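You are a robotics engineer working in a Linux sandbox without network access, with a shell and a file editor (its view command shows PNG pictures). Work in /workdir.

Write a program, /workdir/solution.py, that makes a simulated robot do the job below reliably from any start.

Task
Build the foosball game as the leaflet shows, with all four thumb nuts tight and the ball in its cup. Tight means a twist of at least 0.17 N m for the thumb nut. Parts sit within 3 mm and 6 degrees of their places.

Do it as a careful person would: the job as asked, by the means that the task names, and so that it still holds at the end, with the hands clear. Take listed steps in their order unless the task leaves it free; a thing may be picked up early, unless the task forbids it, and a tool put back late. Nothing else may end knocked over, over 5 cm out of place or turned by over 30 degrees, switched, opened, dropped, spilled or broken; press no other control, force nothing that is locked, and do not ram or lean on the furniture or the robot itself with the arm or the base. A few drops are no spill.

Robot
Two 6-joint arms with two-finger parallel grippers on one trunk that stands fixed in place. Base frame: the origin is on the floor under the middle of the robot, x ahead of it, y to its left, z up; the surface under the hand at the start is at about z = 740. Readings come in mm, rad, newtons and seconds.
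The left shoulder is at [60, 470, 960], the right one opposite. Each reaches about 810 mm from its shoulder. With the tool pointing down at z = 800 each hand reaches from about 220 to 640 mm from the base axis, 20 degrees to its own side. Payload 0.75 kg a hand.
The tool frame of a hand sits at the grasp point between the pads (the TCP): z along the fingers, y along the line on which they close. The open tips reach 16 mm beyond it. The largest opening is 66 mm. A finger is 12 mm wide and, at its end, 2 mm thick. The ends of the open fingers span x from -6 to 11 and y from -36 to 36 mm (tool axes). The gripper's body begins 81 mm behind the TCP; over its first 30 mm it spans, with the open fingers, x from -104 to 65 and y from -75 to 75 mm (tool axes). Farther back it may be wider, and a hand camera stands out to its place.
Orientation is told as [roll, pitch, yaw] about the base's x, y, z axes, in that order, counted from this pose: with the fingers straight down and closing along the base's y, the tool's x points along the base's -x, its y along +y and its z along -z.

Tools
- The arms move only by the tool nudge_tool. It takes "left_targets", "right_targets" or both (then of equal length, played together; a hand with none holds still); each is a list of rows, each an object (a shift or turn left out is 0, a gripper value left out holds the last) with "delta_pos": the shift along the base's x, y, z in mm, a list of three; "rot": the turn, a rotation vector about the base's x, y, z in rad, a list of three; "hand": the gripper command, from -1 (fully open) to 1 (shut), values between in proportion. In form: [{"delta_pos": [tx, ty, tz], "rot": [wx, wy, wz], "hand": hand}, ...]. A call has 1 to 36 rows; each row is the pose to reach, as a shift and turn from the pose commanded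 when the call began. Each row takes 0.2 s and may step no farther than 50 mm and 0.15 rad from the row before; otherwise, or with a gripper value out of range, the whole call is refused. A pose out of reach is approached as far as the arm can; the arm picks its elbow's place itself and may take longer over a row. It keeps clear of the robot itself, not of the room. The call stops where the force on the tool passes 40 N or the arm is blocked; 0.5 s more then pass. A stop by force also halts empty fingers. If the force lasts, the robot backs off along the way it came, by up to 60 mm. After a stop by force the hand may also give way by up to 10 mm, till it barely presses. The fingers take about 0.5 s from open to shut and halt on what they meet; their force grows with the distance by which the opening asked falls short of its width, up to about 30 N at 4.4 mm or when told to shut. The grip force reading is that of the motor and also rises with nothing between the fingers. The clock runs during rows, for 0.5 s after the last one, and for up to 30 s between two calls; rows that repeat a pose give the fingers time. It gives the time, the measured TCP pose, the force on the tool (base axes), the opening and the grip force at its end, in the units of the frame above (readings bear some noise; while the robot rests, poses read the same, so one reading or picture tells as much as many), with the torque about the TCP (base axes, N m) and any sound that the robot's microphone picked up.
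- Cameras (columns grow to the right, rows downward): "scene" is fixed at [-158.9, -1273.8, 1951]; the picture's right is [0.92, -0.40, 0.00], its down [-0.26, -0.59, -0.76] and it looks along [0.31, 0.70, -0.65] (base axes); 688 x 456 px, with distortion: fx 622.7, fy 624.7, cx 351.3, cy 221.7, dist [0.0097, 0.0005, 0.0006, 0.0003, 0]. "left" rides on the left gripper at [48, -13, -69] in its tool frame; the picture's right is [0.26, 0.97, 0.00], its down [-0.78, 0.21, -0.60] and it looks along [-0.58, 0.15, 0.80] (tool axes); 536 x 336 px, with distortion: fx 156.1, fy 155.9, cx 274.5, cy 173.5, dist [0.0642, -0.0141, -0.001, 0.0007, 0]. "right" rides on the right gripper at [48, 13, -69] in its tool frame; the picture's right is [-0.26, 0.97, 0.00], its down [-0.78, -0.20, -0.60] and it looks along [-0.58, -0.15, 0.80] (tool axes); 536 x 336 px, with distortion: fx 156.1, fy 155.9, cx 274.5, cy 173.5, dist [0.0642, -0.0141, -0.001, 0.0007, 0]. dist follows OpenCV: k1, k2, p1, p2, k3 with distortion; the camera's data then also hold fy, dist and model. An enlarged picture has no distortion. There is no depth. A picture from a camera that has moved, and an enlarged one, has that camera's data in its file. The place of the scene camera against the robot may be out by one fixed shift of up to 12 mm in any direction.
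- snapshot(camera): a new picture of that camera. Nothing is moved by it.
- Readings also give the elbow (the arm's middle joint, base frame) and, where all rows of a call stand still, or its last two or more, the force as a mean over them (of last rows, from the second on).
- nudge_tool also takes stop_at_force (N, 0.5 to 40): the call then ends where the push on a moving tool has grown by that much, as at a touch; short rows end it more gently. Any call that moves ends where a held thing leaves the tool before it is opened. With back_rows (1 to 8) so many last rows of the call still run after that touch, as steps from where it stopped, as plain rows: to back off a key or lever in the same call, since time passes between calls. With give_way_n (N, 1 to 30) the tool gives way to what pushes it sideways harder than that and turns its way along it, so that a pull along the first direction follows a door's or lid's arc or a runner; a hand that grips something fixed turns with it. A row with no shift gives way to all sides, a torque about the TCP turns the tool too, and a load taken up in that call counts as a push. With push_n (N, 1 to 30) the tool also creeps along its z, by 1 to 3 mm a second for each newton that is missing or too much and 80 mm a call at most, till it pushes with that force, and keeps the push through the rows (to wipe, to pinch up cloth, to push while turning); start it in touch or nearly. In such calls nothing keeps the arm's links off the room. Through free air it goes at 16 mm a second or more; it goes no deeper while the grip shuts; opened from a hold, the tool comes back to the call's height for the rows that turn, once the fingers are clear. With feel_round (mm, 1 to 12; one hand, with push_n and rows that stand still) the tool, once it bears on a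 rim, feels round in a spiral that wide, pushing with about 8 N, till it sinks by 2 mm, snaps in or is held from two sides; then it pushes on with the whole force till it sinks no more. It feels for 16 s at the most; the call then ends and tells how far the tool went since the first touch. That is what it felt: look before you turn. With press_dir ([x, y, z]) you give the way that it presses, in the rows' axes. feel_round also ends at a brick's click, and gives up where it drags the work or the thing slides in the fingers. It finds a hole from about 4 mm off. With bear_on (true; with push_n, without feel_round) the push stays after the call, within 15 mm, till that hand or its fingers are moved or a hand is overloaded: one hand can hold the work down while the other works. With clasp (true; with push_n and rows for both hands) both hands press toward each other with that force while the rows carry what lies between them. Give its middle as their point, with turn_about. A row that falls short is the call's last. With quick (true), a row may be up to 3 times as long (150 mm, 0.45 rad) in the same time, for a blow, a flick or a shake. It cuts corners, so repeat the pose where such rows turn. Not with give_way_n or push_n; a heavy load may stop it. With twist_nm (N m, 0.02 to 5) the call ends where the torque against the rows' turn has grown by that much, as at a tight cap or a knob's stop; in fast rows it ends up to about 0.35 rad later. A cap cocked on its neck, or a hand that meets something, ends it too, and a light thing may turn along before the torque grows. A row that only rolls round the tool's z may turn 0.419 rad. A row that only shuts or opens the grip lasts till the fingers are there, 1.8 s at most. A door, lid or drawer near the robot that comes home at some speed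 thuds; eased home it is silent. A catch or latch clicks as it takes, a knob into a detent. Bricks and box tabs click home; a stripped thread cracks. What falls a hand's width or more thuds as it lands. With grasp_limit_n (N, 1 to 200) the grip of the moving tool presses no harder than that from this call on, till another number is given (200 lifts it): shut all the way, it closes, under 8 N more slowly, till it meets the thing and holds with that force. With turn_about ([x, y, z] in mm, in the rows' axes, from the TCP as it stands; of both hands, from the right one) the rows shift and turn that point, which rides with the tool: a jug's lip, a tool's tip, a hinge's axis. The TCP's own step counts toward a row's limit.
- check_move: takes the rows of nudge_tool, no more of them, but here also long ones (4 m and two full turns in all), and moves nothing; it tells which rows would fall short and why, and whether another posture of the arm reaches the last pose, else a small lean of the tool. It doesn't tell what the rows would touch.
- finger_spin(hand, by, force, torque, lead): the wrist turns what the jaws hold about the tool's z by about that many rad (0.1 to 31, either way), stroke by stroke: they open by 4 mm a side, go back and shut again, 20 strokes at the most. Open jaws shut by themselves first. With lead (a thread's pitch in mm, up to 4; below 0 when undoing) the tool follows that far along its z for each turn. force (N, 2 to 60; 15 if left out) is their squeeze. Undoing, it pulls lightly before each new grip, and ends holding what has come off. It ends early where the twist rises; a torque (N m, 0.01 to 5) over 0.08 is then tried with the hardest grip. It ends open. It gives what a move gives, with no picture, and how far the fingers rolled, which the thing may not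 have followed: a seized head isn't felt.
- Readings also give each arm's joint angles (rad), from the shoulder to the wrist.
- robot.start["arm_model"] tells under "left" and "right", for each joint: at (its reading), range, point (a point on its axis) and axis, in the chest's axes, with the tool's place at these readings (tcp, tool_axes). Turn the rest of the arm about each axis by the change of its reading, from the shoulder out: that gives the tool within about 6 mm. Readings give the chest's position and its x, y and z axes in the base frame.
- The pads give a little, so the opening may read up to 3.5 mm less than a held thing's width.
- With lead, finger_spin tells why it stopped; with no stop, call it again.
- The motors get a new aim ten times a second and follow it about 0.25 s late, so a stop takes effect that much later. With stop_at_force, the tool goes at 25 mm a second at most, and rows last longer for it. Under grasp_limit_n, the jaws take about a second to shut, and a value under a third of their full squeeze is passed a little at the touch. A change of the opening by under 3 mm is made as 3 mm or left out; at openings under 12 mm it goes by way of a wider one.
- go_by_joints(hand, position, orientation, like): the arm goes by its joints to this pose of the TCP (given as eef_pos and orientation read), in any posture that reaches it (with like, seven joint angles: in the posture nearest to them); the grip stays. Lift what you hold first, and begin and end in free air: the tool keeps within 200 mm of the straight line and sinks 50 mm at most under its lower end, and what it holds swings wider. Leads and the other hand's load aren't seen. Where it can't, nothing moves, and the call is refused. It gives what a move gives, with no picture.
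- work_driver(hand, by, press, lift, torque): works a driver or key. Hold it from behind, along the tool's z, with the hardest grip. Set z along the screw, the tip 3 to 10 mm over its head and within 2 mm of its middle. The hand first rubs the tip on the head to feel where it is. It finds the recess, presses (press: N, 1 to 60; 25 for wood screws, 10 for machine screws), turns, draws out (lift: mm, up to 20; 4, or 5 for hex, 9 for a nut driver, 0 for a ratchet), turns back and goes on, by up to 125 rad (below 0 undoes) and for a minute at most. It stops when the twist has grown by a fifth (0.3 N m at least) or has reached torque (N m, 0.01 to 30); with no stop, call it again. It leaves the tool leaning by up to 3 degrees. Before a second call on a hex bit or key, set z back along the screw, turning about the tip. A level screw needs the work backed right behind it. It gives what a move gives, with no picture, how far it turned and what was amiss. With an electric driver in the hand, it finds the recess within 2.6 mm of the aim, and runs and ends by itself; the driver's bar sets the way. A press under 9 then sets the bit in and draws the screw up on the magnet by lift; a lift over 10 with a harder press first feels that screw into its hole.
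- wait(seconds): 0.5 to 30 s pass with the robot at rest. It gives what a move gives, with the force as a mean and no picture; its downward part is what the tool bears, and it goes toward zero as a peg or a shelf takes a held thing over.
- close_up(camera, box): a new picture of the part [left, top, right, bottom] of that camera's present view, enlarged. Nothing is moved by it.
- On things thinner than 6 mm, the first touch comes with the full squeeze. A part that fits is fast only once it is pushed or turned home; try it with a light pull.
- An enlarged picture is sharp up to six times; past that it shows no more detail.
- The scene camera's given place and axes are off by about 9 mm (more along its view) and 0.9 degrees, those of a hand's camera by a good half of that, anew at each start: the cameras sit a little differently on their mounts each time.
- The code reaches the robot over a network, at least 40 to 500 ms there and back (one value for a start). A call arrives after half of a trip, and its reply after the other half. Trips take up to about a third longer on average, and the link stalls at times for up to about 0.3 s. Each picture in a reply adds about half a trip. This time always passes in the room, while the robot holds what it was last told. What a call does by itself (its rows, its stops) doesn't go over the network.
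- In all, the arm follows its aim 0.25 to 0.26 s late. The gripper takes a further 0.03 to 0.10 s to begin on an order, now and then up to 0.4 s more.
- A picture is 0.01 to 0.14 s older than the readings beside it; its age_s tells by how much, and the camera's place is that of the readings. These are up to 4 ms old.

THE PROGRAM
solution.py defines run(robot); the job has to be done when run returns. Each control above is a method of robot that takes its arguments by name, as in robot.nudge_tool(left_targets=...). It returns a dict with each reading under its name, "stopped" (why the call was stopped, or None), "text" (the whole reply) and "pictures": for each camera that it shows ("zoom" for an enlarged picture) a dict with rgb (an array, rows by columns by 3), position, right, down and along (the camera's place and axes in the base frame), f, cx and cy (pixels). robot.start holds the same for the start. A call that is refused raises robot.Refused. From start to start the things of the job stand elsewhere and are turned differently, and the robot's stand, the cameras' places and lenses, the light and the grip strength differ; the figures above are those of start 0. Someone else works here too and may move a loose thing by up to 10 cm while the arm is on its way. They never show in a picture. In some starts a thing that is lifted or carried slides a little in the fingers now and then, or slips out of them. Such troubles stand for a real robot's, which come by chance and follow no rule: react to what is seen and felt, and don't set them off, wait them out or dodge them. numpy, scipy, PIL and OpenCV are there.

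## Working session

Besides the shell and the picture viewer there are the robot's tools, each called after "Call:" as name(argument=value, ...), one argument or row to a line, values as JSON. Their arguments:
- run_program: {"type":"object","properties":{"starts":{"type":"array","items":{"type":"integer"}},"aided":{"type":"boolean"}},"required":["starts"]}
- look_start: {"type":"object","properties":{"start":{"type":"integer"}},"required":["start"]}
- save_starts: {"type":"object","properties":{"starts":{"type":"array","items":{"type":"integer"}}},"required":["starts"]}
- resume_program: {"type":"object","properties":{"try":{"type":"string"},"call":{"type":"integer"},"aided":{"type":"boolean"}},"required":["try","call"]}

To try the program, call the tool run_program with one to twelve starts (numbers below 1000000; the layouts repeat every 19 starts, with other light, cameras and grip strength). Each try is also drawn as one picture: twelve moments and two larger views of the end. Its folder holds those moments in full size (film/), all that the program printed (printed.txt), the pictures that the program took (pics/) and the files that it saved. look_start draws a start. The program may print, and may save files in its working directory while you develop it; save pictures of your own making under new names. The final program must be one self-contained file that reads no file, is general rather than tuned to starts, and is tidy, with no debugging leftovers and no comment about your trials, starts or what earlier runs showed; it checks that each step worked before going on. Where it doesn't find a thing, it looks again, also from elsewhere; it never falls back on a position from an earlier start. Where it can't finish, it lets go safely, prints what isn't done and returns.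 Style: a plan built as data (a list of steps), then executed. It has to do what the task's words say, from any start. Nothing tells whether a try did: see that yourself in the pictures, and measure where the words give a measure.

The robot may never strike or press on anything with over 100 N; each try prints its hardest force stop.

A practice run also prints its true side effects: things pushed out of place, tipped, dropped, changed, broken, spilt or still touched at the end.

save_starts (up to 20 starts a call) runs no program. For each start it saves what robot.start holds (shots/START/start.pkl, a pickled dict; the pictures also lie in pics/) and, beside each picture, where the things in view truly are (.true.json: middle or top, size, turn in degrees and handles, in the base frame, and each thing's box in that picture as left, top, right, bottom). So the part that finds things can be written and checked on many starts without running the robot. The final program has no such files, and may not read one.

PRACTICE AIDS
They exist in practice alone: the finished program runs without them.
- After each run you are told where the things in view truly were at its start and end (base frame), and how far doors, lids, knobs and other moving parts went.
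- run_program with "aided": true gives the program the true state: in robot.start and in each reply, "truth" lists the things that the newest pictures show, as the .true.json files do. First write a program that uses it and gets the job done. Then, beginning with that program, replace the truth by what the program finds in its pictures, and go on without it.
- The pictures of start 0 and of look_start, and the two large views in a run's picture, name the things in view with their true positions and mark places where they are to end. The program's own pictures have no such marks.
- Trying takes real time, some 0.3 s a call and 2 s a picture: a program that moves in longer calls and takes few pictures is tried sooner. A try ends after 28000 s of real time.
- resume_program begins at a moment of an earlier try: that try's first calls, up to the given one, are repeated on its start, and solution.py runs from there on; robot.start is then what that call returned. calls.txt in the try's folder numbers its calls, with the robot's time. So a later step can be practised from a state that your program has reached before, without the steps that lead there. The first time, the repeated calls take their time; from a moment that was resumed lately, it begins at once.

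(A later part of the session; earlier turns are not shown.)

```bash
cd /workdir && cat src/n_hands.py src/o_builder.py
```

```text
# ---------------------------------------------------------------- taking, seating and screwing

HOVER = 45.0
STROKE, TIGHT, PRYING, NUT_FLATS = 2.8, 0.29, 0.235, 21.3


class Load:
    """A thing in a hand; `hold` is its pose in the tool's frame."""

    def __init__(self, arm, thing, width):
        self.arm, self.thing, self.width = arm, thing, width
        self.hold, self.opening = inverse(arm.tool) @ thing.pose, OPEN

    @property
    def held(self):
        return bool(-4.5 < self.arm.opening - self.width < 2.5 and self.arm.opening > 1.5)

    def ends(self, poses, costs, relief):
        """The best of these poses for the thing as it sits in the fingers."""
        return Ends(self.arm, Grasps([inverse(self.hold)], [self.width], [0]), poses, costs, relief, steepest=55 * DEG)


class Belief:
    """How far a held thing may truly be from where it seems to be: shifts along its x and y, and a turn."""

    def __init__(self):
        self.errors = np.random.default_rng(0).standard_t(4, (2500, 3)) * (0.5, 0.5, 0.25 * DEG)
        self.weights = np.ones(len(self.errors))

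    def chances(self, offsets, points):
        gaps = misses(offsets[:, None] + self.errors, points)
        return np.prod([0.5 - 0.5 * np.tanh((gap - point[4]) / 0.4) for gap, point in zip(gaps, points)], axis=0)

    def best(self, points):
        offsets = np.vstack([np.zeros(3), -self.errors[:300]])
        return offsets[np.argmax(self.chances(offsets, points) @ self.weights - 2 * np.abs(offsets) @ (1, 1, 100))]

    def rule_out(self, offsets, points):
        self.weights *= np.prod(1 - 0.65 * self.chances(np.array(offsets), points), axis=0)
        self.weights /= self.weights.mean()


def round_about(point, size):
    """The corners of a flat box round a point."""
    return point + block((-size, -size, -0.3 * size), (size, size, 0.3 * size))


def offset_of(place):
    return np.r_[place[:2, 3], math.atan2(place[1, 0], place[0, 0])]


def misses(offsets, points):
    """By how much the points of a gate are off, in the directions that count, at these offsets."""
    x, y, yaw = np.moveaxis(offsets, -1, 0)
    return [np.hypot(along * (x - yaw * py), across * (y + yaw * px)) for px, py, along, across, _ in points]


def height_of(place, points):
    """How high the highest point of a gate is."""
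    return apply(place, [(x, y, 0) for x, y, *_ in points])[:, 2].max()


class Hands(Scout):
    """The things that the hands can do."""

    def __init__(self, robot):
        super().__init__(robot)
        self.load = None

    def close_looks(self, arm, ahead, sizes):
        """A near view of what lies `ahead` of the fingers, and a wider one."""
        return [arm.look(round_about(apply(arm.tool, EZ * ahead), size)) for size in sizes]

    def close_in(self, arm, tool, opening, slack):
        """Slides the open fingers to a pose along their length and shuts them."""
        way = tool[:3, 2]
        arm.grip(opening)
        arm.glide(shifted(tool, -way * 22), 12)
        for _ in range(3):
            arm.dip(shifted(tool, -way * 15), way)
            miss = apply(inverse(tool), apply(arm.tool, PAD)) - PAD + EZ * 15
            record("close in", None, miss=miss)
            if abs(miss[1]) < slack and abs(miss[0]) < 1.5:
                break
        arm.sink(15 - miss[2], way, 4)
        arm.grip(0)

    def let_go(self, arm, opening):
        arm.relax()
        arm.grip(opening)
        self.load = None
        arm.glide(arm.within_reach(arm.tool @ pose(-EZ * 32)), 8)

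    # Taking.

    def hover(self, leg):
        """Looks at a thing from two places just before the grasp; tells whether it lies as the leg was planned for."""
        arm, thing, tool, relief = leg.arm, leg.thing, leg.tool, self.table.relief()
        before = roomiest(arm, [tool @ pose(-EZ * (HOVER + more)) for more in (0, 15, 30, 45)], relief)
        self.go(arm, beside(arm, before, 32, relief), opening=OPEN)
        views = [arm.look(round_about(apply(tool, EZ * 10), 50))]
        self.go(arm, before)
        views += [arm.look(round_about(apply(tool, EZ * 10), size)) for size in (45, 160)[:1 + (thing.kind.shape.reach > 40)]]
        doubt = arm.doubt(thing.pose[:3, 3]) + loose_doubt(thing.kind, thing.pose, 5, 2.5, views[1].eye)
        if not self.refit(views, thing, doubt, 0.27):
            raise Trouble(f"the {thing.kind.name} is not as it was")
        return turns_from(thing.pose, leg.start) < 8 * DEG and norm((thing.pose - leg.start)[:3, 3]) < 7

    def take(self, leg):
        arm, thing = leg.arm, leg.thing
        self.close_in(arm, leg.tool, leg.openings[0], (leg.openings[0] - leg.width) / 6)
        thing.pose = thing.pose @ leg.taking
        self.load = Load(arm, thing, leg.width)
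        record("shut", None, opening=arm.opening, miss=difference(arm.tool, thing.pose @ leg.grasp))
        if not self.load.held:
            raise Trouble(f"the fingers did not get the {thing.kind.name}")
        self.lift()
        self.sight_load(self.close_looks(arm, 12, (35, 160)), 3.0)

    def lift(self):
        """Lifts the held thing a little, and draws it out from under a rod or rail."""
        arm, thing, table = self.load.arm, self.load.thing, self.table
        bulk = apply(arm.tool, np.vstack([opened(arm.opening), apply(self.load.hold, thing.kind.skin)])) + EZ * 10
        if thing.kind.shape.reach < 70 and Relief([other.body for other in table.seated.values()]).gap(bulk, 2) < 0:
            shifts = np.array([spin[:3, 0] * distance for distance in range(6, 66, 6) for spin in spins(12)])
            for shift in shifts[table.relief(thing).gap(bulk + shifts[:, None], 4) > 0][:1]:
                arm.glide(arm.within_reach(shifted(arm.tool, 1.2 * shift + EZ * 10)), 6)
        arm.glide(arm.within_reach(shifted(arm.tool, EZ * 28)), 6)

    def sight_load(self, views, slide):
        """Sees how the thing sits in the fingers; it has likely slid by about `slide`, but may have gone farther."""
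        load = self.load
        thing, tool, best = load.thing, load.arm.tool, 0.0
        before, turns = tool @ load.hold, np.array([0.7, 2 if thing.kind.shape.reach > 30 else 0.7, 0.5])
        for size in (slide, 7.0) * load.held:
            thing.pose = before
            doubt = spread(turns * size, np.array([1, 0.4, 1]) * size, tool, apply(tool, PAD) - before[:3, 3])
            share = self.refit(views, thing, doubt)
            if share > best + 0.08:
                best, load.hold = share, inverse(tool) @ thing.pose
            if best > 0.62:
                break
        thing.pose = tool @ load.hold
        if not best:
            raise Trouble(f"the {thing.kind.name} does not sit in the fingers as it should")

    # Putting down.

    def set_down(self, place, opening):
        """Puts the held thing down in a free spot."""
        load = self.load
        arm, local = load.arm, inverse(self.table.cabinet.pose) @ place
        self.go(arm, arm.within_reach(shifted(place, EZ * 22) @ inverse(load.hold)), load)
        if place[2, 3] > TABLE + WALL_TOP:
            place = self.sight_both(1.5) @ local
        else:
            self.sight_load(self.close_looks(arm, 12, (35, 160)), 1.5)
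        arm.glide(shifted(place @ inverse(load.hold), EZ * 13), 8)
        arm.dip(shifted(place @ inverse(load.hold), EZ * 5))
        arm.sink((arm.tool @ load.hold)[2, 3] - place[2, 3] + 2.0)
        load.thing.pose = load.thing.kind.settled(place)[1]
        self.let_go(arm, opening)

    def sight_both(self, slide=0.8):
        """The cabinet's pose and the held thing's, both from the same pictures."""
        arm = self.load.arm
        views = self.close_looks(arm, 16, (38, 160))
        self.sight_load(views, slide)
        return self.sight_cabinet(arm, views)

    def insert(self, step, end):
        """Brings the held thing over its seat, turned about like `end`, down through its gates, and lets it go."""
        load, table = self.load, self.table
        arm, kind = load.arm, load.thing.kind
        top = max([level for level, _ in kind.gates] + [3.0])
        for rise, freedom in ((20, math.pi), (10, 35 * DEG)):
            poses, costs = seatings(kind, table.cabinet.pose @ step.release)
            turns = turns_from(poses, end)
            ends = load.ends(poses, np.where(turns <= freedom, costs + turns, np.inf), table.relief(load.thing))
            if not ends.possible[0]:
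                raise Trouble(f"the {kind.name} can't be seated as it is held")
            end, target = ends.pose[0], inverse(table.cabinet.pose) @ ends.pose[0]
            over = shifted(end, EZ * (top + rise)) @ inverse(load.hold)
            self.go(arm, arm.within_reach(over), load) if rise == 20 else arm.glide(over, 6)
            cabinet = self.sight_both(2.0)
        seat, roll, belief = levelled(target), inverse(levelled(target)) @ target, Belief()
        if step.screwed:
            seat = shifted(seat, self.sight_error(cabinet, shifted(target, -EZ * step.above)))
            arm.glide(shifted(cabinet @ seat, EZ * (top + 10)) @ inverse(load.hold), 8)
            cabinet = self.sight_both()
        for level, points in kind.gates or [(0.0, [(0, 0, 1, 1, 1.5)])]:
            cabinet = self.pass_gate(cabinet, seat, roll, level, points, belief)
        self.lower(cabinet @ seat, -2.0 if kind.gates else 0.0)
        self.let_go(arm, ends.opening[0])

    def sight_error(self, cabinet, seat):
        """How far off the held nut appears, along the line of sight: it is set on the rail beside its seat to tell."""
        load = self.load
        arm = load.arm
        tool = max((cabinet @ shifted(seat, EX * 30 * side) @ inverse(load.hold) for side in SIDES), key=arm.room)
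        arm.glide(shifted(tool, EZ * 19), 8)
        arm.dip(shifted(tool, EZ * 3))
        arm.sink(arm.tool[2, 3] - tool[2, 3] + 5)
        local = inverse(self.sight_both()) @ arm.tool
        sight = local[:3, :3] @ (arm.mount[:3, 3] - apply(load.hold, NUT.shape.high * EZ))
        height = (local @ load.hold)[2, 3] - seat[2, 3]
        record("sounded", None, height=height)
        arm.glide(shifted(tool, EZ * 19), 8)
        return sight / sight[2] * np.clip(height, -2.5, 2.5)

    def lower(self, seat, height):
        """Sinks the held thing toward a height over its seat, as long as it follows."""
        arm = self.load.arm
        while True:
            left = (inverse(seat) @ arm.tool @ self.load.hold)[2, 3] - height
            if left < 0.3:
                return
            before = arm.tool[2, 3]
            arm.sink(min(left, 12), step=3)
            if left <= 12 or before - arm.tool[2, 3] < 6:
                return

    def pass_gate(self, cabinet, seat, roll, level, points, belief):
        """Tries the likeliest aims in turn until the held thing sinks below a gate's level."""
        load = self.load
        arm = load.arm

        def now():
            return inverse(cabinet @ seat) @ arm.tool @ load.hold

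        self.lower(cabinet @ seat, level + 10)
        for _ in range(28):
            aim = belief.best(points)
            for _ in range(5):
                arm.dip(cabinet @ seat @ flat_pose(*aim[:2], level + 2.5, aim[2]) @ roll @ inverse(load.hold))
                tried = offset_of(now())
                record("dip", None, aim=aim, tried=tried, height=now()[2, 3] - level)
                chance, best = belief.chances(np.array([tried, aim]), points) @ belief.weights
                if chance > 0.55 * best:
                    break
            if max(misses(tried - aim, points)) > 3.5:
                break
            if not level:
                return cabinet
            arm.sink(now()[2, 3] - level + 4.5)
            record("peck", None, height=now()[2, 3] - level, offset=offset_of(now()))
            cabinet = self.sight_both()
            record("seen", None, height=height_of(now(), points) - level, offset=offset_of(now()))
            depth, seen = level - height_of(now(), points), offset_of(now())
            if depth > 1.6 and max(misses(seen, points)) < (1.1 * depth if load.thing.kind is NUT else 5):
                return cabinet
            belief.rule_out([(tried + seen) / 2, seen], points)
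        raise Trouble(f"the {load.thing.kind.name} would not go in")

    def is_seated(self, step, thing, arm=None):
        """Looks from two sides whether a thing sits where it should; first from where `arm` let it go."""
        table, kind = self.table, thing.kind
        seat = table.cabinet.pose @ (step.release if step.screwed else step.seat)
        thing.pose = min(seat @ kind.twins, key=lambda twin: turns_from(twin, thing.pose))
        local = inverse(table.cabinet.pose) @ thing.pose
        ends = np.outer((-1, 1), EX * min(kind.shape.high[0], 80))
        slants = [thing.pose[:3, :3] @ (x, y, -1) for y in (-0.8, 0.8, -0.5, 0.5) for x in (0, -0.4, 0.4)]
        sightings = []
        for _ in range(2):
            if arm and not sightings:
                arm.grip(OPEN)
                views = self.close_looks(arm, 45, (45, 160))
            else:
                arm = self.face(apply(thing.pose, ends + kind.shape.high * EZ), 190, directions=slants, blockers=table.bodies(thing))
                if not arm:
                    break
                views = [arm.look(thing.corners(25)), arm.look(table.cabinet.corners())]
            sightings.append((views, self.sight_cabinet(arm, views)))
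            slants.sort(key=lambda slant: unit(slant) @ unit(thing.middle - views[0].eye))
        views = [view for sighting in sightings for view in self.anchored(*sighting)]
        thing.pose = wanted = table.cabinet.pose @ local
        shows = self.refit(views, thing, spread(2, 2.5) + kind.sway(wanted))
        miss = (apply(thing.pose, ends) - apply(wanted, ends)) @ wanted[:3, :3]
        miss[:, 2] -= np.clip(miss[:, 2], -step.above * step.screwed, 0)
        record("seated", None, miss=miss.round(1).tolist())
        if not shows or (np.abs(miss) > kind.play).any():
            return False
        table.loose.remove(thing)
        table.seated[step] = thing
        return True

    # Screwing.

    def grip_nut(self, arm, step, nut):
        """Centres the open fingers round a nut on its stud and shuts them; tells its height over its seat."""
        views = self.close_looks(arm, arm.tool[2, 3] - nut.pose[2, 3] - 8, (30, 120))
        cabinet = self.sight_cabinet(arm, views)
        nut.pose = cabinet @ shifted(step.seat, EZ * (nut.pose[2, 3] - TABLE - RAIL_TOP))
        shows = self.refit(views, nut, spread(0.5, (0.7, 0.7, 1.2)))
        x, y, height = apply(inverse(cabinet @ step.seat), nut.pose[:3, 3])
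        if not shows or math.hypot(x, y) > 2.5:
            self.table.loose.append(self.table.seated.pop(step))
            raise Trouble("the nut is not on its stud")
        tool = pose(nut.pose[:3, 3] + EZ * NUT_GRIP, swing(arm.tool[:3, 2], -EZ) @ arm.tool[:3, :3])
        nut.pose = self.table.cabinet.pose @ shifted(step.seat, EZ * height)
        if arm.tool[2, 3] > tool[2, 3] + 10:
< truncated lines 304-348 >
...       angle = min(0.1 if max(twists[-6:]) > 0.15 else 0.35, STROKE - arm.read[5])
            twists.append(arm.roll(angle, 0.4)[f"{arm.side}_moment"][2])
            narrowest = min(narrowest, arm.opening)
            record("wring", None, twist=twists[-1], opening=arm.opening)
            if sorted(twists[-4:])[-2] > (PRYING if arm.opening > narrowest + 0.55 else TIGHT) or twists[-1] > 1.6 * TIGHT:
                return True
        return False

    # Centring.

    def sight_creep(self, step):
        """How far a seated rod has slid from the middle."""
        table, rod = self.table, self.table.seated[step]
        arm = self.face(rod.corners(), 240)
        if not arm:
            raise Trouble(f"no camera can be turned on the {step.title}")
        views = [arm.look(rod.corners(20)), arm.look(table.cabinet.corners())]
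        views = self.anchored(views, self.sight_cabinet(arm, views))
        rod.pose = seat = table.cabinet.pose @ step.seat
        if not self.refit(views, rod, spread(0.2, (5.5, 0.4, 0.4), seat)):
            raise Trouble(f"the {step.title} does not show in its slots")
        record("creep", None, creep=apply(inverse(seat), rod.pose[:3, 3]))
        return apply(inverse(seat), rod.pose[:3, 3])[0]

    def slide(self, step, distance):
        """Takes hold of a seated rod and slides it along its slots."""
        table, rod = self.table, self.table.seated[step]
        picks = {arm: Ends(arm, grasps_of(rod.kind), rod.pose[None], 0.0, table.relief(rod), margin=8.0) for arm in self.arms}
        leg = min((Leg(arm, rod, pick, pick, True) for arm, pick in picks.items()), key=lambda leg: leg.cost)
        if not np.isfinite(leg.cost):
            raise Trouble(f"no hand reaches the {step.title}")
        arm, places = leg.arm, []
        self.hover(leg)
        self.close_in(arm, leg.tool, leg.openings[0], 1.0)
        for _ in range(12):
            seat = self.sight_cabinet(arm, self.close_looks(arm, 16, (160,))) @ step.seat
            places.append(apply(inverse(seat) @ arm.tool, PAD)[0])
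            left = distance - (places[-1] - places[0])
            record("slid", None, left=left)
            if abs(left) < 0.8:
                break
            arm.sink(np.clip(0.7 * left, -2.5, 2.5), seat[:3, 0], 3)
        self.let_go(arm, leg.openings[0])

    def centre(self, step):
        """Slides a rod back to the middle if it has crept along its slots."""
        for _ in range(3):
            creep = self.sight_creep(step)
            if abs(creep) < 1.7:
                return
            self.slide(step, -creep)
        if abs(self.sight_creep(step)) > 2.2:
            raise Trouble(f"the {step.title} can't be brought to the middle")

    # Towing.

    def grip_pin(self, pin, shift):
        """Takes hold of a stud or pin so that the hand can draw it by this shift."""
        table, choices = self.table, []
        top = table.cabinet.pose @ pose(PINS[pin])
        for arm in self.arms:
            _, tools, costs = Ends(arm, grasps_of(PIN), top @ PIN.twins, 0.0, table.relief()).all
            room = arm.room(pose(shift) @ tools)
            costs = costs + np.maximum(0, 1.5 - room / 12) + 0.3 * (arm in self.parked) + 0.4 * carried(tools, PAD[None])[:, 0, 2]
            choices += [(cost, arm, tool) for cost, tool in zip(costs, tools)]
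        cost, arm, tool = min(choices, key=lambda choice: choice[0], default=(np.inf, None, None))
        if not np.isfinite(cost):
            raise Trouble("no hand can take hold of the cabinet")
        local = inverse(table.cabinet.pose) @ tool
        self.go(arm, arm.within_reach(tool @ pose(-EZ * HOVER)), opening=30)
        cabinet = self.sight_cabinet(arm, self.close_looks(arm, HOVER + 16, (45, 160)), 5)
        self.close_in(arm, cabinet @ local, 17, 2.0)
        for _ in range(3):
            if arm.opening > 8:
                arm.grip(17)
                arm.dip(shifted(arm.tool, EZ * 2.5))
                arm.grip(0)
        record("pin", None, opening=arm.opening)
        if not 2.5 < arm.opening < 8:
            raise Trouble("the fingers did not get the pin")
        return arm

    def station(self, firm, later):
        """Draws the cabinet, pull by pull, to where the firm needs are met, and the later ones as far as can be."""
        table, arm, held, series = self.table, None, None, []
        for made in range(45):
            series = plan_tow(table, self.arms, firm, later, made, held, series)
            if not series:
                break
            pin, heading, steps = series.pop(0)
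            series = [[pin, heading, steps - 2]] * (steps > 2) + series
            way = turn(EZ * heading * DEG) @ EX * TOW_STEP
            shift = way * min(steps, 2)
            if pin != held or arm.room(shifted(arm.tool, shift)) < 0:
                if arm:
                    self.let_go(arm, 17)
                arm, held = self.grip_pin(pin, way * steps), pin
                level = arm.tool
            before = arm.tool[:3, 3]
            arm.haul(arm.within_reach(pose(np.r_[before[:2], level[2, 3]] + shift, level[:3, :3])))
            gone = arm.tool[:3, 3] - before
            centre, yaw = towed(*station_of(table.cabinet.pose), flat(PINS[pin]), flat(gone))
            table.move_cabinet(flat_pose(centre[0].real, centre[0].imag, TABLE, yaw[0]))
            record("pull", None, pin=pin, shift=shift, gone=gone, opening=arm.opening, to=table.cabinet.pose)
            if arm.opening > 2.5:
                self.sight_cabinet(arm, self.close_looks(arm, 30, (200,)), 6)
            else:
                self.let_go(arm, 17)
                self.locate_cabinet()
                arm = held = None
        if arm:
            self.let_go(arm, 17)


# ---------------------------------------------------------------- working through the plan

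ATTEMPTS = 9


class Builder(Hands):
    """Carries out the steps of the plan, and starts a step afresh where something goes wrong."""

    def __init__(self, robot):
        super().__init__(robot)
        self.done, self.failed_grasps = [], []
        self.tries, self.relay_costs = dict.fromkeys(PLAN, 0), dict.fromkeys(PLAN, RELAY_COST)

    @property
    def waiting(self):
        return [step for step in PLAN if step not in self.done]

    def margin(self, step):
        """The reach to spare that a step is planned with; it grows with each setback."""
        return float(np.clip(5 + 5 * self.tries[step], 10, 25))

    def needs(self):
        """What each waiting step still asks of the cabinet's station."""
        return {step: [Need.to_seat(step, self.arms, self.table, self.relay_costs[step], self.margin(step))
                       for _ in range(step not in self.table.seated)]
                + [Need.to_tighten(step, self.arms) for _ in range(step.screwed)] for step in self.waiting}

    def candidates(self, step):
        """The loose things that suit a step; one that lies in the cabinet has to go first."""
        return ([thing for thing in self.table.inside() if thing.kind is step.kind]
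                or [thing for thing in self.table.loose if thing.kind is step.kind])

    def make_room(self, step):
        """Once the score bars are on, no pin is left to draw the cabinet by: all that follows has to be in reach."""
        table, needs = self.table, self.needs()
        firm = needs.pop(step) + [Need.to_take(thing, self.arms, table) for thing in table.inside() if thing.kind is step.kind]
        later, things = sum(needs.values(), []), self.candidates(step) * (step not in table.seated)
        if things and all(hemmed_in(thing, self.arms, table) for thing in things):
            self.inspect(things[0])
            firm.append(Berth(things[0]))
        if step.kind in BARS.values() and len(needs) == 1:
            firm, later = firm + later, [Need.to_take(table.seated[rod], self.arms, table) for rod in SLIDING]
        self.station(firm, later)

    def next_step(self):
        """The step of the present stage that is easiest as the cabinet stands."""
        here, needs = station_of(self.table.cabinet.pose), self.needs()
        return min((step for step in needs if step.stage == self.waiting[0].stage),
                   key=lambda step: sum(need.cost(*here)[0] for need in needs[step]))

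    def plan(self, step, thing, relays=True):
        return plan_leg(self.arms, self.table, thing, step, self.margin(step), self.failed_grasps, relays)

    def choose(self, step):
        """The leg for the handiest loose thing that suits a step, once the hand hovers before it."""
        things = self.candidates(step)
        if len(things) > 1:
            things.sort(key=lambda thing: getattr(self.plan(step, thing, False), "cost", np.inf))
        for thing in things:
            self.inspect(thing)
            for again in (True, True, False):
                leg = self.plan(step, thing)
                if not leg or leg.cost > 3 * self.relay_costs[step] + 8 + 10 * (thing.pose[2, 2] < 0.8):
                    break
                record("leg", None, arm=leg.arm.side, cost=leg.cost, last=leg.last, start=leg.tool, end=leg.end @ leg.grasp)
                if self.hover(leg) or not again:
                    return leg
        self.relay_costs[step] += 5
        raise Trouble(f"no hand can bring a {step.kind.name} to its seat")

    def review(self):
        """Looks where the rods have crept to, and whether all that nothing holds down is still in its seat."""
        table, views = self.table, self.locate_cabinet()
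        for step in [step for step in self.done if not step.screwed]:
            thing, sliding = table.seated[step], step in SLIDING
            doubt = spread(0.2, (5.5, 0.4, 0.4), thing.pose) + thing.kind.sway(thing.pose) if sliding else spread(1, 1.5)
            found = fit(views, thing.kind.shape, thing.pose, doubt, table.bodies(thing))
            shows = found.share > 0.42 and (sliding or norm((found.pose - thing.pose)[:2, 3]) < 4.5)
            record("reviewed", None, kind=thing.kind, share=found.share, count=found.count, shows=shows)
            if shows and sliding:
                thing.pose = found.pose
            over = Relief([table.seated[other].body for other in table.seated if other.stage > step.stage])
            if shows or found.count < 15 or over.gap(apply(thing.pose, thing.kind.skin)) < 0 or self.tries[step] > ATTEMPTS:
                continue
            self.done.remove(step)
            table.loose.append(table.seated.pop(step))
            if not self.is_seated(step, thing):
                raise Trouble(f"the {thing.kind.name} has left its seat")
            self.done.append(step)

    def fetch(self, step):
        """Brings a thing to the step's seat, by way of other places where no single grasp will do."""
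        table = self.table
        self.tries[step] += 1
        missing = [s.kind for s in self.waiting if s not in table.seated]
        if sum(thing.kind is step.kind for thing in table.loose) < min(missing.count(step.kind), 1 + (self.tries[step] in (2, 3))):
            self.survey(missing)
        for thing in self.candidates(step):
            if norm((thing.pose - table.cabinet.pose @ step.seat)[:2, 3]) < 12 and self.is_seated(step, thing):
                return
        self.make_room(step)
        self.review()
        for _ in range(4):
            leg = self.choose(step)
            self.failed_grasps.append(leg.tool)
            self.take(leg)
            if leg.last:
                self.insert(step, leg.end)
                if not self.is_seated(step, leg.thing, leg.arm):
                    raise Trouble(f"the {step.kind.name} is not in its seat")
                return
            self.set_down(leg.end, leg.openings[1])
        raise Trouble(f"the {step.kind.name} does not get nearer to its seat")

    def carry_out(self, step):
        """Does a step, unless one of an earlier stage has come undone and has to go first."""
        if step.stage > self.waiting[0].stage:
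            return
        if step not in self.table.seated:
            self.fetch(step)
        if step.screwed:
            self.make_room(step)
            self.tighten(step)
        self.done.append(step)
        self.failed_grasps.clear()

    def free_hands(self):
        """Puts down what a hand still holds, opens the hands and lifts them clear."""
        load = self.load
        if load and load.held:
            arm, kind = load.arm, load.thing.kind
            self.lift()
            relief, middle = self.table.relief(load.thing), load.thing.middle[:2]
            rest = kind.settled(arm.tool @ load.hold)[0]
            poses = np.vstack([pose(EZ * rise) @ leanings(kind, rest, False)[0] for rise in (0, 6)])
            places = spots(kind, rest, relief, self.table.cabinet.pose, lambda xy: np.linalg.norm(xy - middle, axis=1), 400)
            choices = [load.ends(spot @ poses, 0.5 * poses[:, 2, 3] + 0.04 * (spot[2, 3] - TABLE) + 4 * narrow, relief)
                       for spot, narrow in places]
            best = min(choices, key=lambda ends: ends.cost[0], default=None)
            if best and best.possible[0]:
                self.set_down(best.pose[0], best.opening[0])
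        elif load:
            load.thing.pose = load.arm.tool @ load.hold
        for arm in self.arms:
            if arm not in self.parked:
                self.let_go(arm, min(arm.opening + 12, OPEN))

    def attempt(self, title, action, *arguments):
        """Tells whether the action worked within a few attempts."""
        for count in range(ATTEMPTS):
            self.leniency = min(0.04 * count, 0.12)
            try:
                if count:
                    self.free_hands()
                    self.locate_cabinet()
                action(*arguments)
                return True
            except Trouble as trouble:
                print(f"{title}: {trouble}")
                record("trouble", None, text=str(trouble))
        return False

    def prepare(self):
        self.calibrate()
        self.survey([step.kind for step in PLAN])

    def withdraw(self):
        self.free_hands()
        for arm in self.arms:
            self.park(arm)

    def finish(self):
        for step in SLIDING:
            if not self.attempt(step.title, self.centre, step):
                print(f"not done: centring the {step.title}")
        self.attempt("checking the game", self.review)

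    def build(self):
        going = self.attempt("looking round", self.prepare)
        while going and self.waiting:
            record("checkpoint", None, builder=self)
            step = self.next_step()
            going = self.attempt(step.title, self.carry_out, step)
            if not self.waiting:
                record("checkpoint", None, builder=self)
                self.finish()
        self.attempt("clearing the hands", self.withdraw)


def run(robot):
    builder = Builder(robot)
    builder.build()
    for step in builder.waiting:
        print(f"not done: {step.title}")
```

```bash
cd /workdir && sed -n 298,352p src/n_hands.py; cat src/j_table.py src/k_legs.py
```

```text
        if not shows or math.hypot(x, y) > 2.5:
            self.table.loose.append(self.table.seated.pop(step))
            raise Trouble("the nut is not on its stud")
        tool = pose(nut.pose[:3, 3] + EZ * NUT_GRIP, swing(arm.tool[:3, 2], -EZ) @ arm.tool[:3, :3])
        nut.pose = self.table.cabinet.pose @ shifted(step.seat, EZ * height)
        if arm.tool[2, 3] > tool[2, 3] + 10:
            arm.glide(shifted(tool, EZ * 8), 8, opening=38)
        for _ in range(3):
            if norm(arm.tool[:2, 3] - tool[:2, 3]) < 0.8 and abs(arm.tool[2, 3] - tool[2, 3]) < 1.2:
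                break
            arm.dip(tool)
        arm.grip(0)
        record("nut", None, height=height, miss=difference(arm.tool, tool), opening=arm.opening)
        if not 18 < arm.opening < 26:
            raise Trouble("the fingers did not get the nut")
        return height

    def tighten(self, step):
        """Turns a nut down stroke by stroke, and then slowly until it takes the twist that counts as tight."""
        nut, bound = self.table.seated[step], False
        over = pose(nut.pose[:3, 3] + EZ * (NUT_GRIP + 24), DOWN)
        arm = max(self.arms, key=lambda a: min(a.link.longest - norm(a.link.wrist(over) - a.link.shoulder), 25) - 5 * (a in self.parked))
        over = over @ flat_pose(0, 0, 0, wrap(-STROKE - arm.reading_for(over)[5]))
        self.go(arm, arm.within_reach(over), opening=OPEN)
        for _ in range(18):
            height = self.grip_nut(arm, step, nut)
            careful = bound or height < 1.7
            tight = careful and self.wring(arm)
            if not careful:
                bound = bool(arm.roll(STROKE - arm.read[5], 0.4, 0.9, twist_nm=0.14)["stopped"])
                record("stroke", None, stopped=bound, angle=arm.read[5], moment=arm.reply[f"{arm.side}_moment"])
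            arm.relax()
            arm.grip(38)
            if tight or bound:
                arm.glide(arm.within_reach(pose(nut.pose[:3, 3] + EZ * (NUT_GRIP + 24), arm.tool[:3, :3])), 8)
            else:
                arm.sink(-5, step=5)
            if tight and height < 2.2:
                nut.pose = self.table.cabinet.pose @ step.seat
                return
            arm.roll(-STROKE - arm.read[5], 0.4)
        raise Trouble("the nut does not get tight")

    def wring(self, arm):
        """Turns a gripped nut step by step, in smaller ones while it binds; tells whether it got tight.

        With a weak grip the nut's corners pry the fingers open before the full twist shows.
        """
        twists, narrowest = [0.0, 0.0], arm.opening
        while arm.read[5] < STROKE - 0.15 and len(twists) < 60 and arm.opening > NUT_FLATS - 0.7:
            angle = min(0.1 if max(twists[-6:]) > 0.15 else 0.35, STROKE - arm.read[5])
            twists.append(arm.roll(angle, 0.4)[f"{arm.side}_moment"][2])
            narrowest = min(narrowest, arm.opening)
            record("wring", None, twist=twists[-1], opening=arm.opening)
            if sorted(twists[-4:])[-2] > (PRYING if arm.opening > narrowest + 0.55 else TIGHT) or twists[-1] > 1.6 * TIGHT:


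# ---------------------------------------------------------------- what stands where

CELL, MAP_ORIGIN, MAP_SIZE = 2.0, np.array([60.0, -800.0]), np.array([480, 800])
STAND_FRONT, STAND_TOP = 175.0, 825.0


@functools.lru_cache(maxsize=80)
def stamp(shape, packed_pose):
    """The cells of the map under a body, and its heights there."""
    place = np.frombuffer(packed_pose).reshape(4, 4)
    corners = (apply(place, shape.corners)[:, :2] - MAP_ORIGIN) / CELL
    low = np.clip(corners.min(0).astype(int), 0, MAP_SIZE - 1)
    high = np.clip(corners.max(0).astype(int) + 2, low + 1, MAP_SIZE)
    heights = from_above(shape, place, grid(*map(np.arange, low, high)) * CELL + MAP_ORIGIN)[0]
    return tuple(map(slice, low, high)), heights.reshape(high - low).astype(np.float32)


class Relief:
    """The height of the highest thing over each spot."""

    def __init__(self, bodies, edge=(0.0, 0.0)):
        heights = np.full(MAP_SIZE, TABLE, np.float32)
        xs, ys = (low + CELL * np.arange(size) for low, size in zip(MAP_ORIGIN, MAP_SIZE))
        heights[xs[:, None] < edge[0] + edge[1] * ys] = 0
        heights[xs < STAND_FRONT] = STAND_TOP
        for shape, place in bodies:
            cells, tops = stamp(shape, place.tobytes())
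            heights[cells] = np.maximum(heights[cells], tops)
        self.layers = {0: heights}

    def layer(self, margin):
        """The greatest height within a margin of each spot; with a margin below 0, the least."""
        if margin not in self.layers:
            disc = cv2.getStructuringElement(cv2.MORPH_ELLIPSE, (2 * int(abs(margin) / CELL) + 1,) * 2)
            self.layers[margin] = (cv2.dilate if margin > 0 else cv2.erode)(self.layers[0], disc)
        return self.layers[margin]

    def under(self, points, margin=0):
        x, y = np.moveaxis(np.clip((points[..., :2] - MAP_ORIGIN) / CELL + 0.5, 0, MAP_SIZE - 1).astype(int), -1, 0)
        return self.layer(margin)[x, y]

    def gap(self, points, margin=0):
        """How high the lowest of each set of points is over what lies under it."""
        return (points[..., 2] - self.under(points, margin)).min(-1)


class Table:
    """All that is known to be on the table, and its near edge: x at y = 0, and its slope."""

    def __init__(self, cabinet):
        self.cabinet, self.edge = Thing(FRAME, cabinet), (STAND_FRONT, 0.0)
        self.fixtures, self.loose, self.seated, self.phantoms = [], [], {}, []

    @property
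    def assembly(self):
        return [self.cabinet, *self.seated.values()]

    def bodies(self, *without):
        return [thing.body for thing in self.assembly + self.fixtures + self.loose if thing not in without]

    def masks(self):
        """The leaflet's pictures must not be taken for parts."""
        return [thing.body for thing in self.fixtures if thing.kind is LEAFLET]

    def relief(self, *without):
        return Relief(self.bodies(*without), self.edge)

    def bears(self, points):
        """Whether points are on the table's side of its edge."""
        return points[..., 0] > self.edge[0] + self.edge[1] * points[..., 1]

    def odds(self, kind, centre, radius):
        """The odds for a thing to rest at points within a radius; they are less where one was looked for in vain."""
        relief, overhang = self.relief(*self.loose), 100 * (kind.shape.reach > 30)

        def at(points):
            lowest, highest, level = relief.under(points, -12), relief.under(points, 16), points[..., 2]
            odds = 1.0 * within(centre, radius)(points) * self.bears(points) * (level > lowest - 18) * (level < highest + 30 + overhang)
            for thing in self.phantoms:
                odds = odds * np.where(within(thing.middle, 20 * (thing.kind is kind))(points), 0.8, 1)
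            return odds

        return at

    def sunken(self, thing):
        """How deep a thing seems to be in the table or the tray, where it cannot be."""
        corners = apply(thing.pose, thing.kind.shape.corners)
        lowest = corners[corners[:, 2] < corners[:, 2].min() + 1.5]
        ground = min(np.median(self.relief(*self.loose).under(lowest)), TABLE + BOARD)
        return max(0.0, ground - lowest[:, 2].min())

    def inside(self):
        """The loose things that lie in or on the cabinet."""
        local = inverse(self.cabinet.pose)
        return [t for t in self.loose if (np.abs(apply(local, t.middle) - (0, 0, 100)) < (147, 85, 75)).all()]

    def move_cabinet(self, place):
        change = place @ np.linalg.inv(self.cabinet.pose)
        for thing in self.assembly + self.inside():
            thing.pose = change @ thing.pose


# ---------------------------------------------------------------- the gripper's bulk

def finger_points():
    """Points on both shut fingers, tips first."""
    points = []
    for z in (16, 12, 7, 0, -8, -18, -30, -44, -60, -76):
        share = min((16 - z) / 60, 1)
        xs = np.linspace(-2.5 - 20 * share, 8 + 14 * share, 3 + int(3 * share))
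        points += [(x, s * (0.1 + y), z) for x in xs for y in (4.7 * share, 1.7 + 23.3 * share) for s in SIDES]
    return np.array(points)


FINGER_POINTS, TIP_POINTS = finger_points(), 12
BODY_POINTS = np.vstack([
    grid(np.linspace(-25, 25, 4), np.linspace(-75, 75, 10), [-75]), grid((38, 52, 66), (-36, -12, 12, 36), (-65, -92)),
    grid(np.linspace(-110, -50, 5), (-25, 0, 25), [-89]), grid([-110], (-25, 0, 25), (-112, -135)),
    grid((-40, 0, 40), (-40, 0, 40), (-135, -180, -230))])
GRAZE = 8.0
PAD, CAMERA = np.array([2.7, 0.0, 16.0]), np.array([48.0, 0.0, -69.0])


def carried(tools, points):
    """Points in the tool's frame (one set, or a set for each), at each of these tool poses."""
    return points @ np.swapaxes(tools[..., :3, :3], -1, -2) + tools[..., None, :3, 3]


def opened(openings):
    return FINGER_POINTS + np.sign(FINGER_POINTS * EY) * np.asarray(openings, float)[..., None, None] / 2


BULK = np.vstack([opened(OPEN)[::3], opened(OPEN)[:TIP_POINTS], BODY_POINTS])


def cramped(tools):
    """Whether the hand would be so near the robot's own stand that it isn't let go there."""
    near = tools[..., 0, 3] < STAND_FRONT + 260
    bulk = carried(tools[near], BULK)
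    near[near] = ((bulk[..., 0] < STAND_FRONT + 14) & (bulk[..., 2] < STAND_TOP + 12)).any(-1)
    return near


def snags(relief, tools, openings):
    """What it costs that the gripper comes near other things at these poses; inf where it would strike them."""
    fingers = carried(tools, opened(openings))
    cost = sum(price * (relief.gap(fingers, margin) < 0.3) for margin, price in ((0, GRAZE), (2, 1.8), (4, 0.6), (8, 0.25)))
    strikes = (relief.gap(fingers[:, :TIP_POINTS]) < 0.3) | (relief.gap(fingers) < -14)
    return np.where(strikes | (relief.gap(carried(tools, BODY_POINTS), 8) < 2), np.inf, cost)


def roomiest(arm, tools, relief):
    """The first of these poses that the open hand reaches well clear of everything; else the best of them."""
    tools = np.array([arm.within_reach(tool) for tool in tools])
    return tools[np.argmax(np.minimum(relief.gap(carried(tools, BULK), 8), 6) + np.minimum(arm.room(tools), 0) - 50 * cramped(tools))]


def beside(arm, tool, distance, relief):
    """A pose at one side of this one, from which a second look tells how far away things are."""
    sides = sorted(SIDES, key=lambda side: -min(arm.room(tool @ pose(EY * side * distance)), 20))
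    return roomiest(arm, [shifted(tool @ pose(EY * side * distance), EZ * rise) for rise in (5, 25, 45) for side in sides], relief)


def route(arm, goal, relief, load=np.zeros((0, 3))):
    """Readings along a way to a tool pose: straight up, across no higher than needed, to a halt, and straight down."""
    start, bulk = arm.tool, np.vstack([BULK, opened(0)[:TIP_POINTS], load])

    def column(tool, level, pull):
        heights = np.linspace(0, max(0.0, level - tool[2, 3]), int(max(0.0, level - tool[2, 3]) / 25) + 2)
        return [arm.within_reach(shifted(tool, EZ * h), pull * (h == heights[-1])) for h in heights[1:]]

    for pull, rise in itertools.product((0, 90), range(0, 260, 25)):
        level = min(start[2, 3], goal[2, 3]) + rise
        up, down = column(start, level, pull), column(goal, level, pull)
        across = arm.arc(up[-1], down[-1])
        tools = [up[-1]] + [arm.tool_at(read) for read in across]
        tools = np.array(tools + [between(a, b, 0.5) for a, b in zip(tools, tools[1:])])
        if relief.gap(carried(tools, bulk), 16).min() > 16 + 0.05 * np.abs(load).max(initial=0):
            rising, sinking = ([arm.reading_for(tool) for tool in part] for part in (up, down[-2::-1] + [goal]))
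            before = (rising + across)[-2]
            braking = [before + (across[-1] - before) * share for share in (0.55, 0.85, 1, 1)]
            return rising + across[:-1] + braking + sinking
    raise Trouble(f"there is no free way for the {arm.side} arm")


def viewpoint(arm, points, distance, directions, relief, bodies=()):
    """The cost of the best tool pose from which the camera sees these points along one of the directions, and the pose.

    Earlier directions are preferred. The fingers hide the lower part of the picture.
    """
    target, best = points.mean(0), (np.inf, None)
    for rank, direction in enumerate(unit(directions)):
        eye = target - distance * direction
        rays = unit(points - eye)
        hidden = (cast(bodies, eye, rays)[0] < np.linalg.norm(points - eye, axis=1) - 25).mean()
        cameras = pose(eye, swing(EZ, direction)) @ spins(24) @ pose(rotation=turn(-EX * 30 * DEG))
        tools = cameras @ inverse(arm.mount)
        x, y, z = np.moveaxis(rays @ cameras[:, :3, :3], -1, 0)
        missed = ((np.abs(x) > 1.6 * z) | (y < -1.07 * z) | (y > -0.2 * z)).mean(1)
        swung = np.abs(arm.link.angles(tools)[:, 5] - arm.read[5])
        costs = 0.1 * rank + 3 * missed + 3 * hidden + 0.02 * swung
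        costs[(arm.room(tools) < 4) | (relief.gap(carried(tools, BULK), 16) < 20)] = np.inf
        if costs.min() < best[0]:
            best = costs.min(), tools[costs.argmin()]
    return best


# ---------------------------------------------------------------- choosing grasps

STEEP, STEEPEST, STEEPEST_RIGHTING = 37 * DEG, 46 * DEG, 56 * DEG
RELAY_COST = 3.0


class Grasps:
    """Tool poses in a thing's frame, with the width between the fingers and a cost for each."""

    def __init__(self, tools, widths, costs):
        self.tools, self.widths, self.costs = np.array(tools), np.array(widths, float), np.array(costs, float)


@functools.lru_cache(maxsize=None)
def grasps_of(kind):
    """All ways to hold a kind. It costs extra where the camera misses its marks, or can't tell a nut's tilt."""
    rows = []
    for (point, line, width, cost), side, angle in itertools.product(kind.grips, SIDES, range(0, 360, 9)):
        upright = -unit(EZ - line * line[2]) if abs(line[2]) < 0.999 else EY
        fingers = turn(line * angle * DEG) @ upright
        rotation = np.column_stack([np.cross(side * line, fingers), side * line, fingers])
        if (kind.rests @ fingers).min() > -math.cos(STEEPEST_RIGHTING):
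            continue
        for beyond, extra in ((8.0, 0.0), (4.5, 0.3)):
            tool = pose(point - rotation @ (PAD - EZ * beyond), rotation)
            points = apply(tool, np.vstack([opened(width + 3), BODY_POINTS]))
            if kind.shape.clearance(points, 2).min() > 0.5:
                x, _, z = (apply(inverse(tool), np.reshape(kind.marks, (-1, 3))) - CAMERA).T
                unseen = len(x) and not ((x < 0.08 * z) & (x > -0.45 * z)).any()
                head_on = np.interp(unit(apply(tool, CAMERA) - point)[2], np.cos([26 * DEG, 12 * DEG]), (0, 3)) * (kind is NUT)
                rows.append((tool, width, cost + extra + 1.5 * unseen + head_on))
    return Grasps(*zip(*rows))


class Ends:
    """For each grasp, the best of some poses of a thing: its cost, the pose, and the opening to use there.

    `margin` is the reach to spare that is wanted, as the thing may come to sit askew in the fingers.
    """

    def __init__(self, arm, grasps, poses, costs, relief, wanted=True, steepest=STEEPEST, margin=1.0):
        upright = -np.einsum("pk,gk->pg", poses[:, 2, :3], grasps.tools[:, :3, 2])
        place, grasp = np.nonzero((upright > math.cos(steepest)) & wanted)
        tools = poses[place] @ grasps.tools[grasp]
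        cost = np.broadcast_to(costs, len(poses))[place] + 0.8 * (np.arccos(upright[place, grasp].clip(0, 1)) / (25 * DEG)) ** 2
        if arm:
            room = np.minimum(arm.room(tools), arm.room(pose(EZ * 30) @ tools) + 3)
            cost = cost + np.interp(room, (0, margin, margin + 14), (1 + 0.3 * margin, 1, 0))
            cost[(room < 0) | cramped(tools)] = np.inf
        keep = np.isfinite(cost)
        place, grasp, tools, cost = place[keep], grasp[keep], tools[keep], cost[keep]
        openings = np.minimum(grasps.widths[grasp] + [[11.0], [5.0]], OPEN)
        near = np.array([snags(relief, tools, openings[0]), snags(relief, tools, openings[1]) + 0.7])
        cost, opening = cost + near.min(0), np.choose(near.argmin(0), openings)
        self.all = grasp, tools, cost
        order = np.argsort(-cost)
        self.cost, self.opening = np.full(len(grasps.tools), np.inf), np.zeros(len(grasps.tools))
        self.pose = np.zeros_like(grasps.tools)
        self.cost[grasp[order]], self.opening[grasp[order]], self.pose[grasp[order]] = cost[order], opening[order], poses[place[order]]

    @property
    def possible(self):
        return np.isfinite(self.cost)


class Leg:
    """One arm takes a thing with one grasp and puts it down: in its seat if `last`, else on the way."""

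    def __init__(self, arm, thing, pick, drop, last, extra=0.0):
        grasps = grasps_of(thing.kind)
        costs = grasps.costs + pick.cost + drop.cost
        k = costs.argmin()
        self.arm, self.thing, self.last, self.cost = arm, thing, last, costs[k] + extra
        self.grasp, self.width, self.openings = grasps.tools[k], grasps.widths[k], (pick.opening[k], drop.opening[k])
        self.start, self.taking, self.end = thing.pose, inverse(thing.pose) @ pick.pose[k], drop.pose[k]

    @property
    def tool(self):
        """Where the hand has to be to take the thing as it lies now."""
        return self.thing.pose @ self.taking @ self.grasp


def takings(thing):
    """The poses that a thing may have once the fingers are shut on it, and their costs.

    Fingers that come a little askew to its flat sides turn it square to them.
    """
    kind = thing.kind
    middle, cants = pose(kind.grips[0][0] * EZ), (0, -9, 9, -16, 16) if len(kind.rolls) == 1 and len(kind.twins) < 3 else (0,)
    poses = np.array([thing.pose @ middle @ pose(rotation=turn(EX * cant * DEG)) @ inverse(middle) for cant in cants])
    return (poses[:, None] @ kind.twins).reshape(-1, 4, 4), np.repeat(0.25 * np.abs(cants), len(kind.twins))


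def seatings(kind, place):
    """The poses in which a thing may go into its seat, and their costs."""
    poses = (place @ kind.twins[:, None] @ kind.rolls).reshape(-1, 4, 4)
    return poses, 6 * (1 - poses[:, 2, 2])


@functools.lru_cache(maxsize=None)
def footprint(kind, rest):
    """Points under a resting thing: where it needs support, and where it needs room."""
    corners = apply(kind.resting(kind.rests[rest]), kind.shape.corners)[:, :2]
    low, high = corners.min(0), corners.max(0)
    middle, half = (low + high) / 2, (high - low) / 2
    return [np.pad(grid(*(np.linspace(m - h, m + h, int(h / 3) + 2) for m, h in zip(middle, size))), ((0, 0), (0, 1)))
            for size in (0.75 * half, half + 4)]


def spots(kind, rest, relief, cabinet, preference, count):
    """Level places with room for a thing, the most preferred first, as poses of the support and costs."""
    places = grid(np.arange(200, 720, 7.0), np.arange(-560, 561, 7.0))
    chance = np.random.default_rng(0)
    places = places[np.argsort(preference(places) + chance.uniform(0, 45, len(places)))[:6000]]
    frames = levelled(cabinet) @ np.vstack([spins(24), spins(4), spins(4), spins(4)])[chance.integers(36, size=len(places))]
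    frames[:, :2, 3] = places
    support, room = (carried(frames, points) for points in footprint(kind, rest))
    level, around = relief.under(support), relief.under(room, 2)
    frames[:, 2, 3] = level.max(1)
    good = (np.ptp(level, axis=1) < 1.5) & (around.max(1) < level.max(1) + 1.5) & (around.min(1) > TABLE - 5)
    good &= np.isin(np.rint((level.max(1) - TABLE) / 10), (0, 1, 3, 9))
    narrow = np.ptp(around, axis=1) > 3
    perches = [(cabinet @ step.seat @ pose(EZ * RAIL_HEIGHT), 4.0) for step in PLAN if step.kind is RAIL and kind in BARS.values()]
    perches = [perch for perch in perches if abs(relief.gap(apply(perch[0], footprint(kind, 0)[0]))) < 1.5 and not rest]
    return perches + list(zip(frames[good], 2.5 * narrow[good]))[:count]


def leanings(kind, rest, righting):
    """Poses in which a thing may be let go so that it comes to this rest, and their costs."""
    poses, costs = [kind.resting(kind.rests[rest])], [0.0]
    axes = (EX,) if kind.shape.slender else (EX, EY)
    for side, axis, angle, rise in itertools.product(SIDES, axes, kind.leans * righting, (0, 9)):
        poses.append(shifted(kind.resting(turn(side * axis * angle * DEG) @ kind.rests[rest]), EZ * rise))
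        costs.append(1.5 * angle / min(kind.leans) + 0.15 * rise)
    return (kind.twins[:, None] @ np.array(poses)).reshape(-1, 4, 4), np.tile(costs, len(kind.twins))


def plan_leg(arms, table, thing, step, margin, avoid=(), relays=True):
    """The cheapest next leg that brings a thing to a step's seat, or nearer to it; or None.

    Grasps like those in `avoid` have failed before.
    """
    kind, grasps, relief, cabinet = thing.kind, grasps_of(thing.kind), table.relief(thing), table.cabinet.pose
    righting = bool(thing.pose[2, 2] < 0.8)
    steepest = STEEPEST_RIGHTING if righting else STEEPEST
    picks = {arm: Ends(arm, grasps, *takings(thing), relief, steepest=steepest) for arm in arms}
    for pick, failed in itertools.product(picks.values(), avoid):
        pick.cost += 2.0 * (np.abs(pick.pose @ grasps.tools - failed)[:, :3] < (0.3, 0.3, 0.3, 8)).all((1, 2))
    drops = {arm: Ends(arm, grasps, *seatings(kind, cabinet @ step.release), relief, margin=margin) for arm in arms}
    legs = [Leg(arm, thing, picks[arm], drops[arm], True) for arm in arms]
    pairs = itertools.product((a for a in arms if picks[a].possible.any()), (a for a in arms if drops[a].possible.any()))
    for (first, second), rest in itertools.product(pairs, range(len(kind.rests))):
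        if not relays or min(leg.cost for leg in legs) < RELAY_COST + 1.5:
            break
        lifted_out = rest > 0 and rest == kind.settled(thing.pose)[0] and min(leg.cost for leg in legs) > 25
        if rest and kind.rests[rest][2] < thing.pose[2, 2] + 0.5 and not lifted_out:
            continue

        def preference(places):
            stretch = sum(np.maximum(np.linalg.norm(places - arm.link.shoulder[:2], axis=1) - 530, 0) for arm in (first, second))
            return stretch + 0.1 * np.linalg.norm(places - thing.middle[:2], axis=1)

        poses, costs = leanings(kind, rest, righting and not lifted_out)
        places = [(spot, narrow) for spot, narrow in spots(kind, rest, relief, cabinet, preference, 700)
                  if not righting or relief.under(spot[:3, 3], 50 * lifted_out) < TABLE + 12 + 10 * lifted_out]
        for count, (spot, narrow) in enumerate(places[:15 if lifted_out else 100 if righting else None]):
            if count > 20 and min(leg.cost for leg in legs) < RELAY_COST + 0.03 * count:
                break
            drop = Ends(first, grasps, spot @ poses, costs, relief, picks[first].possible, steepest, 8.0)
            if drop.cost.min() < GRAZE + 3 * righting:
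                there = Thing(kind, spot @ kind.resting(kind.rests[rest]))
                again = Ends(second, grasps, *takings(there), relief, drops[second].possible)
                onward = min(Leg(second, there, again, drops[second], True).cost, 10 + 3 * rest if righting else np.inf)
                legs.append(Leg(first, thing, picks[first], drop, False, RELAY_COST + narrow + onward))
    best = min(legs, key=lambda leg: leg.cost)
    return best if np.isfinite(best.cost) else None
```

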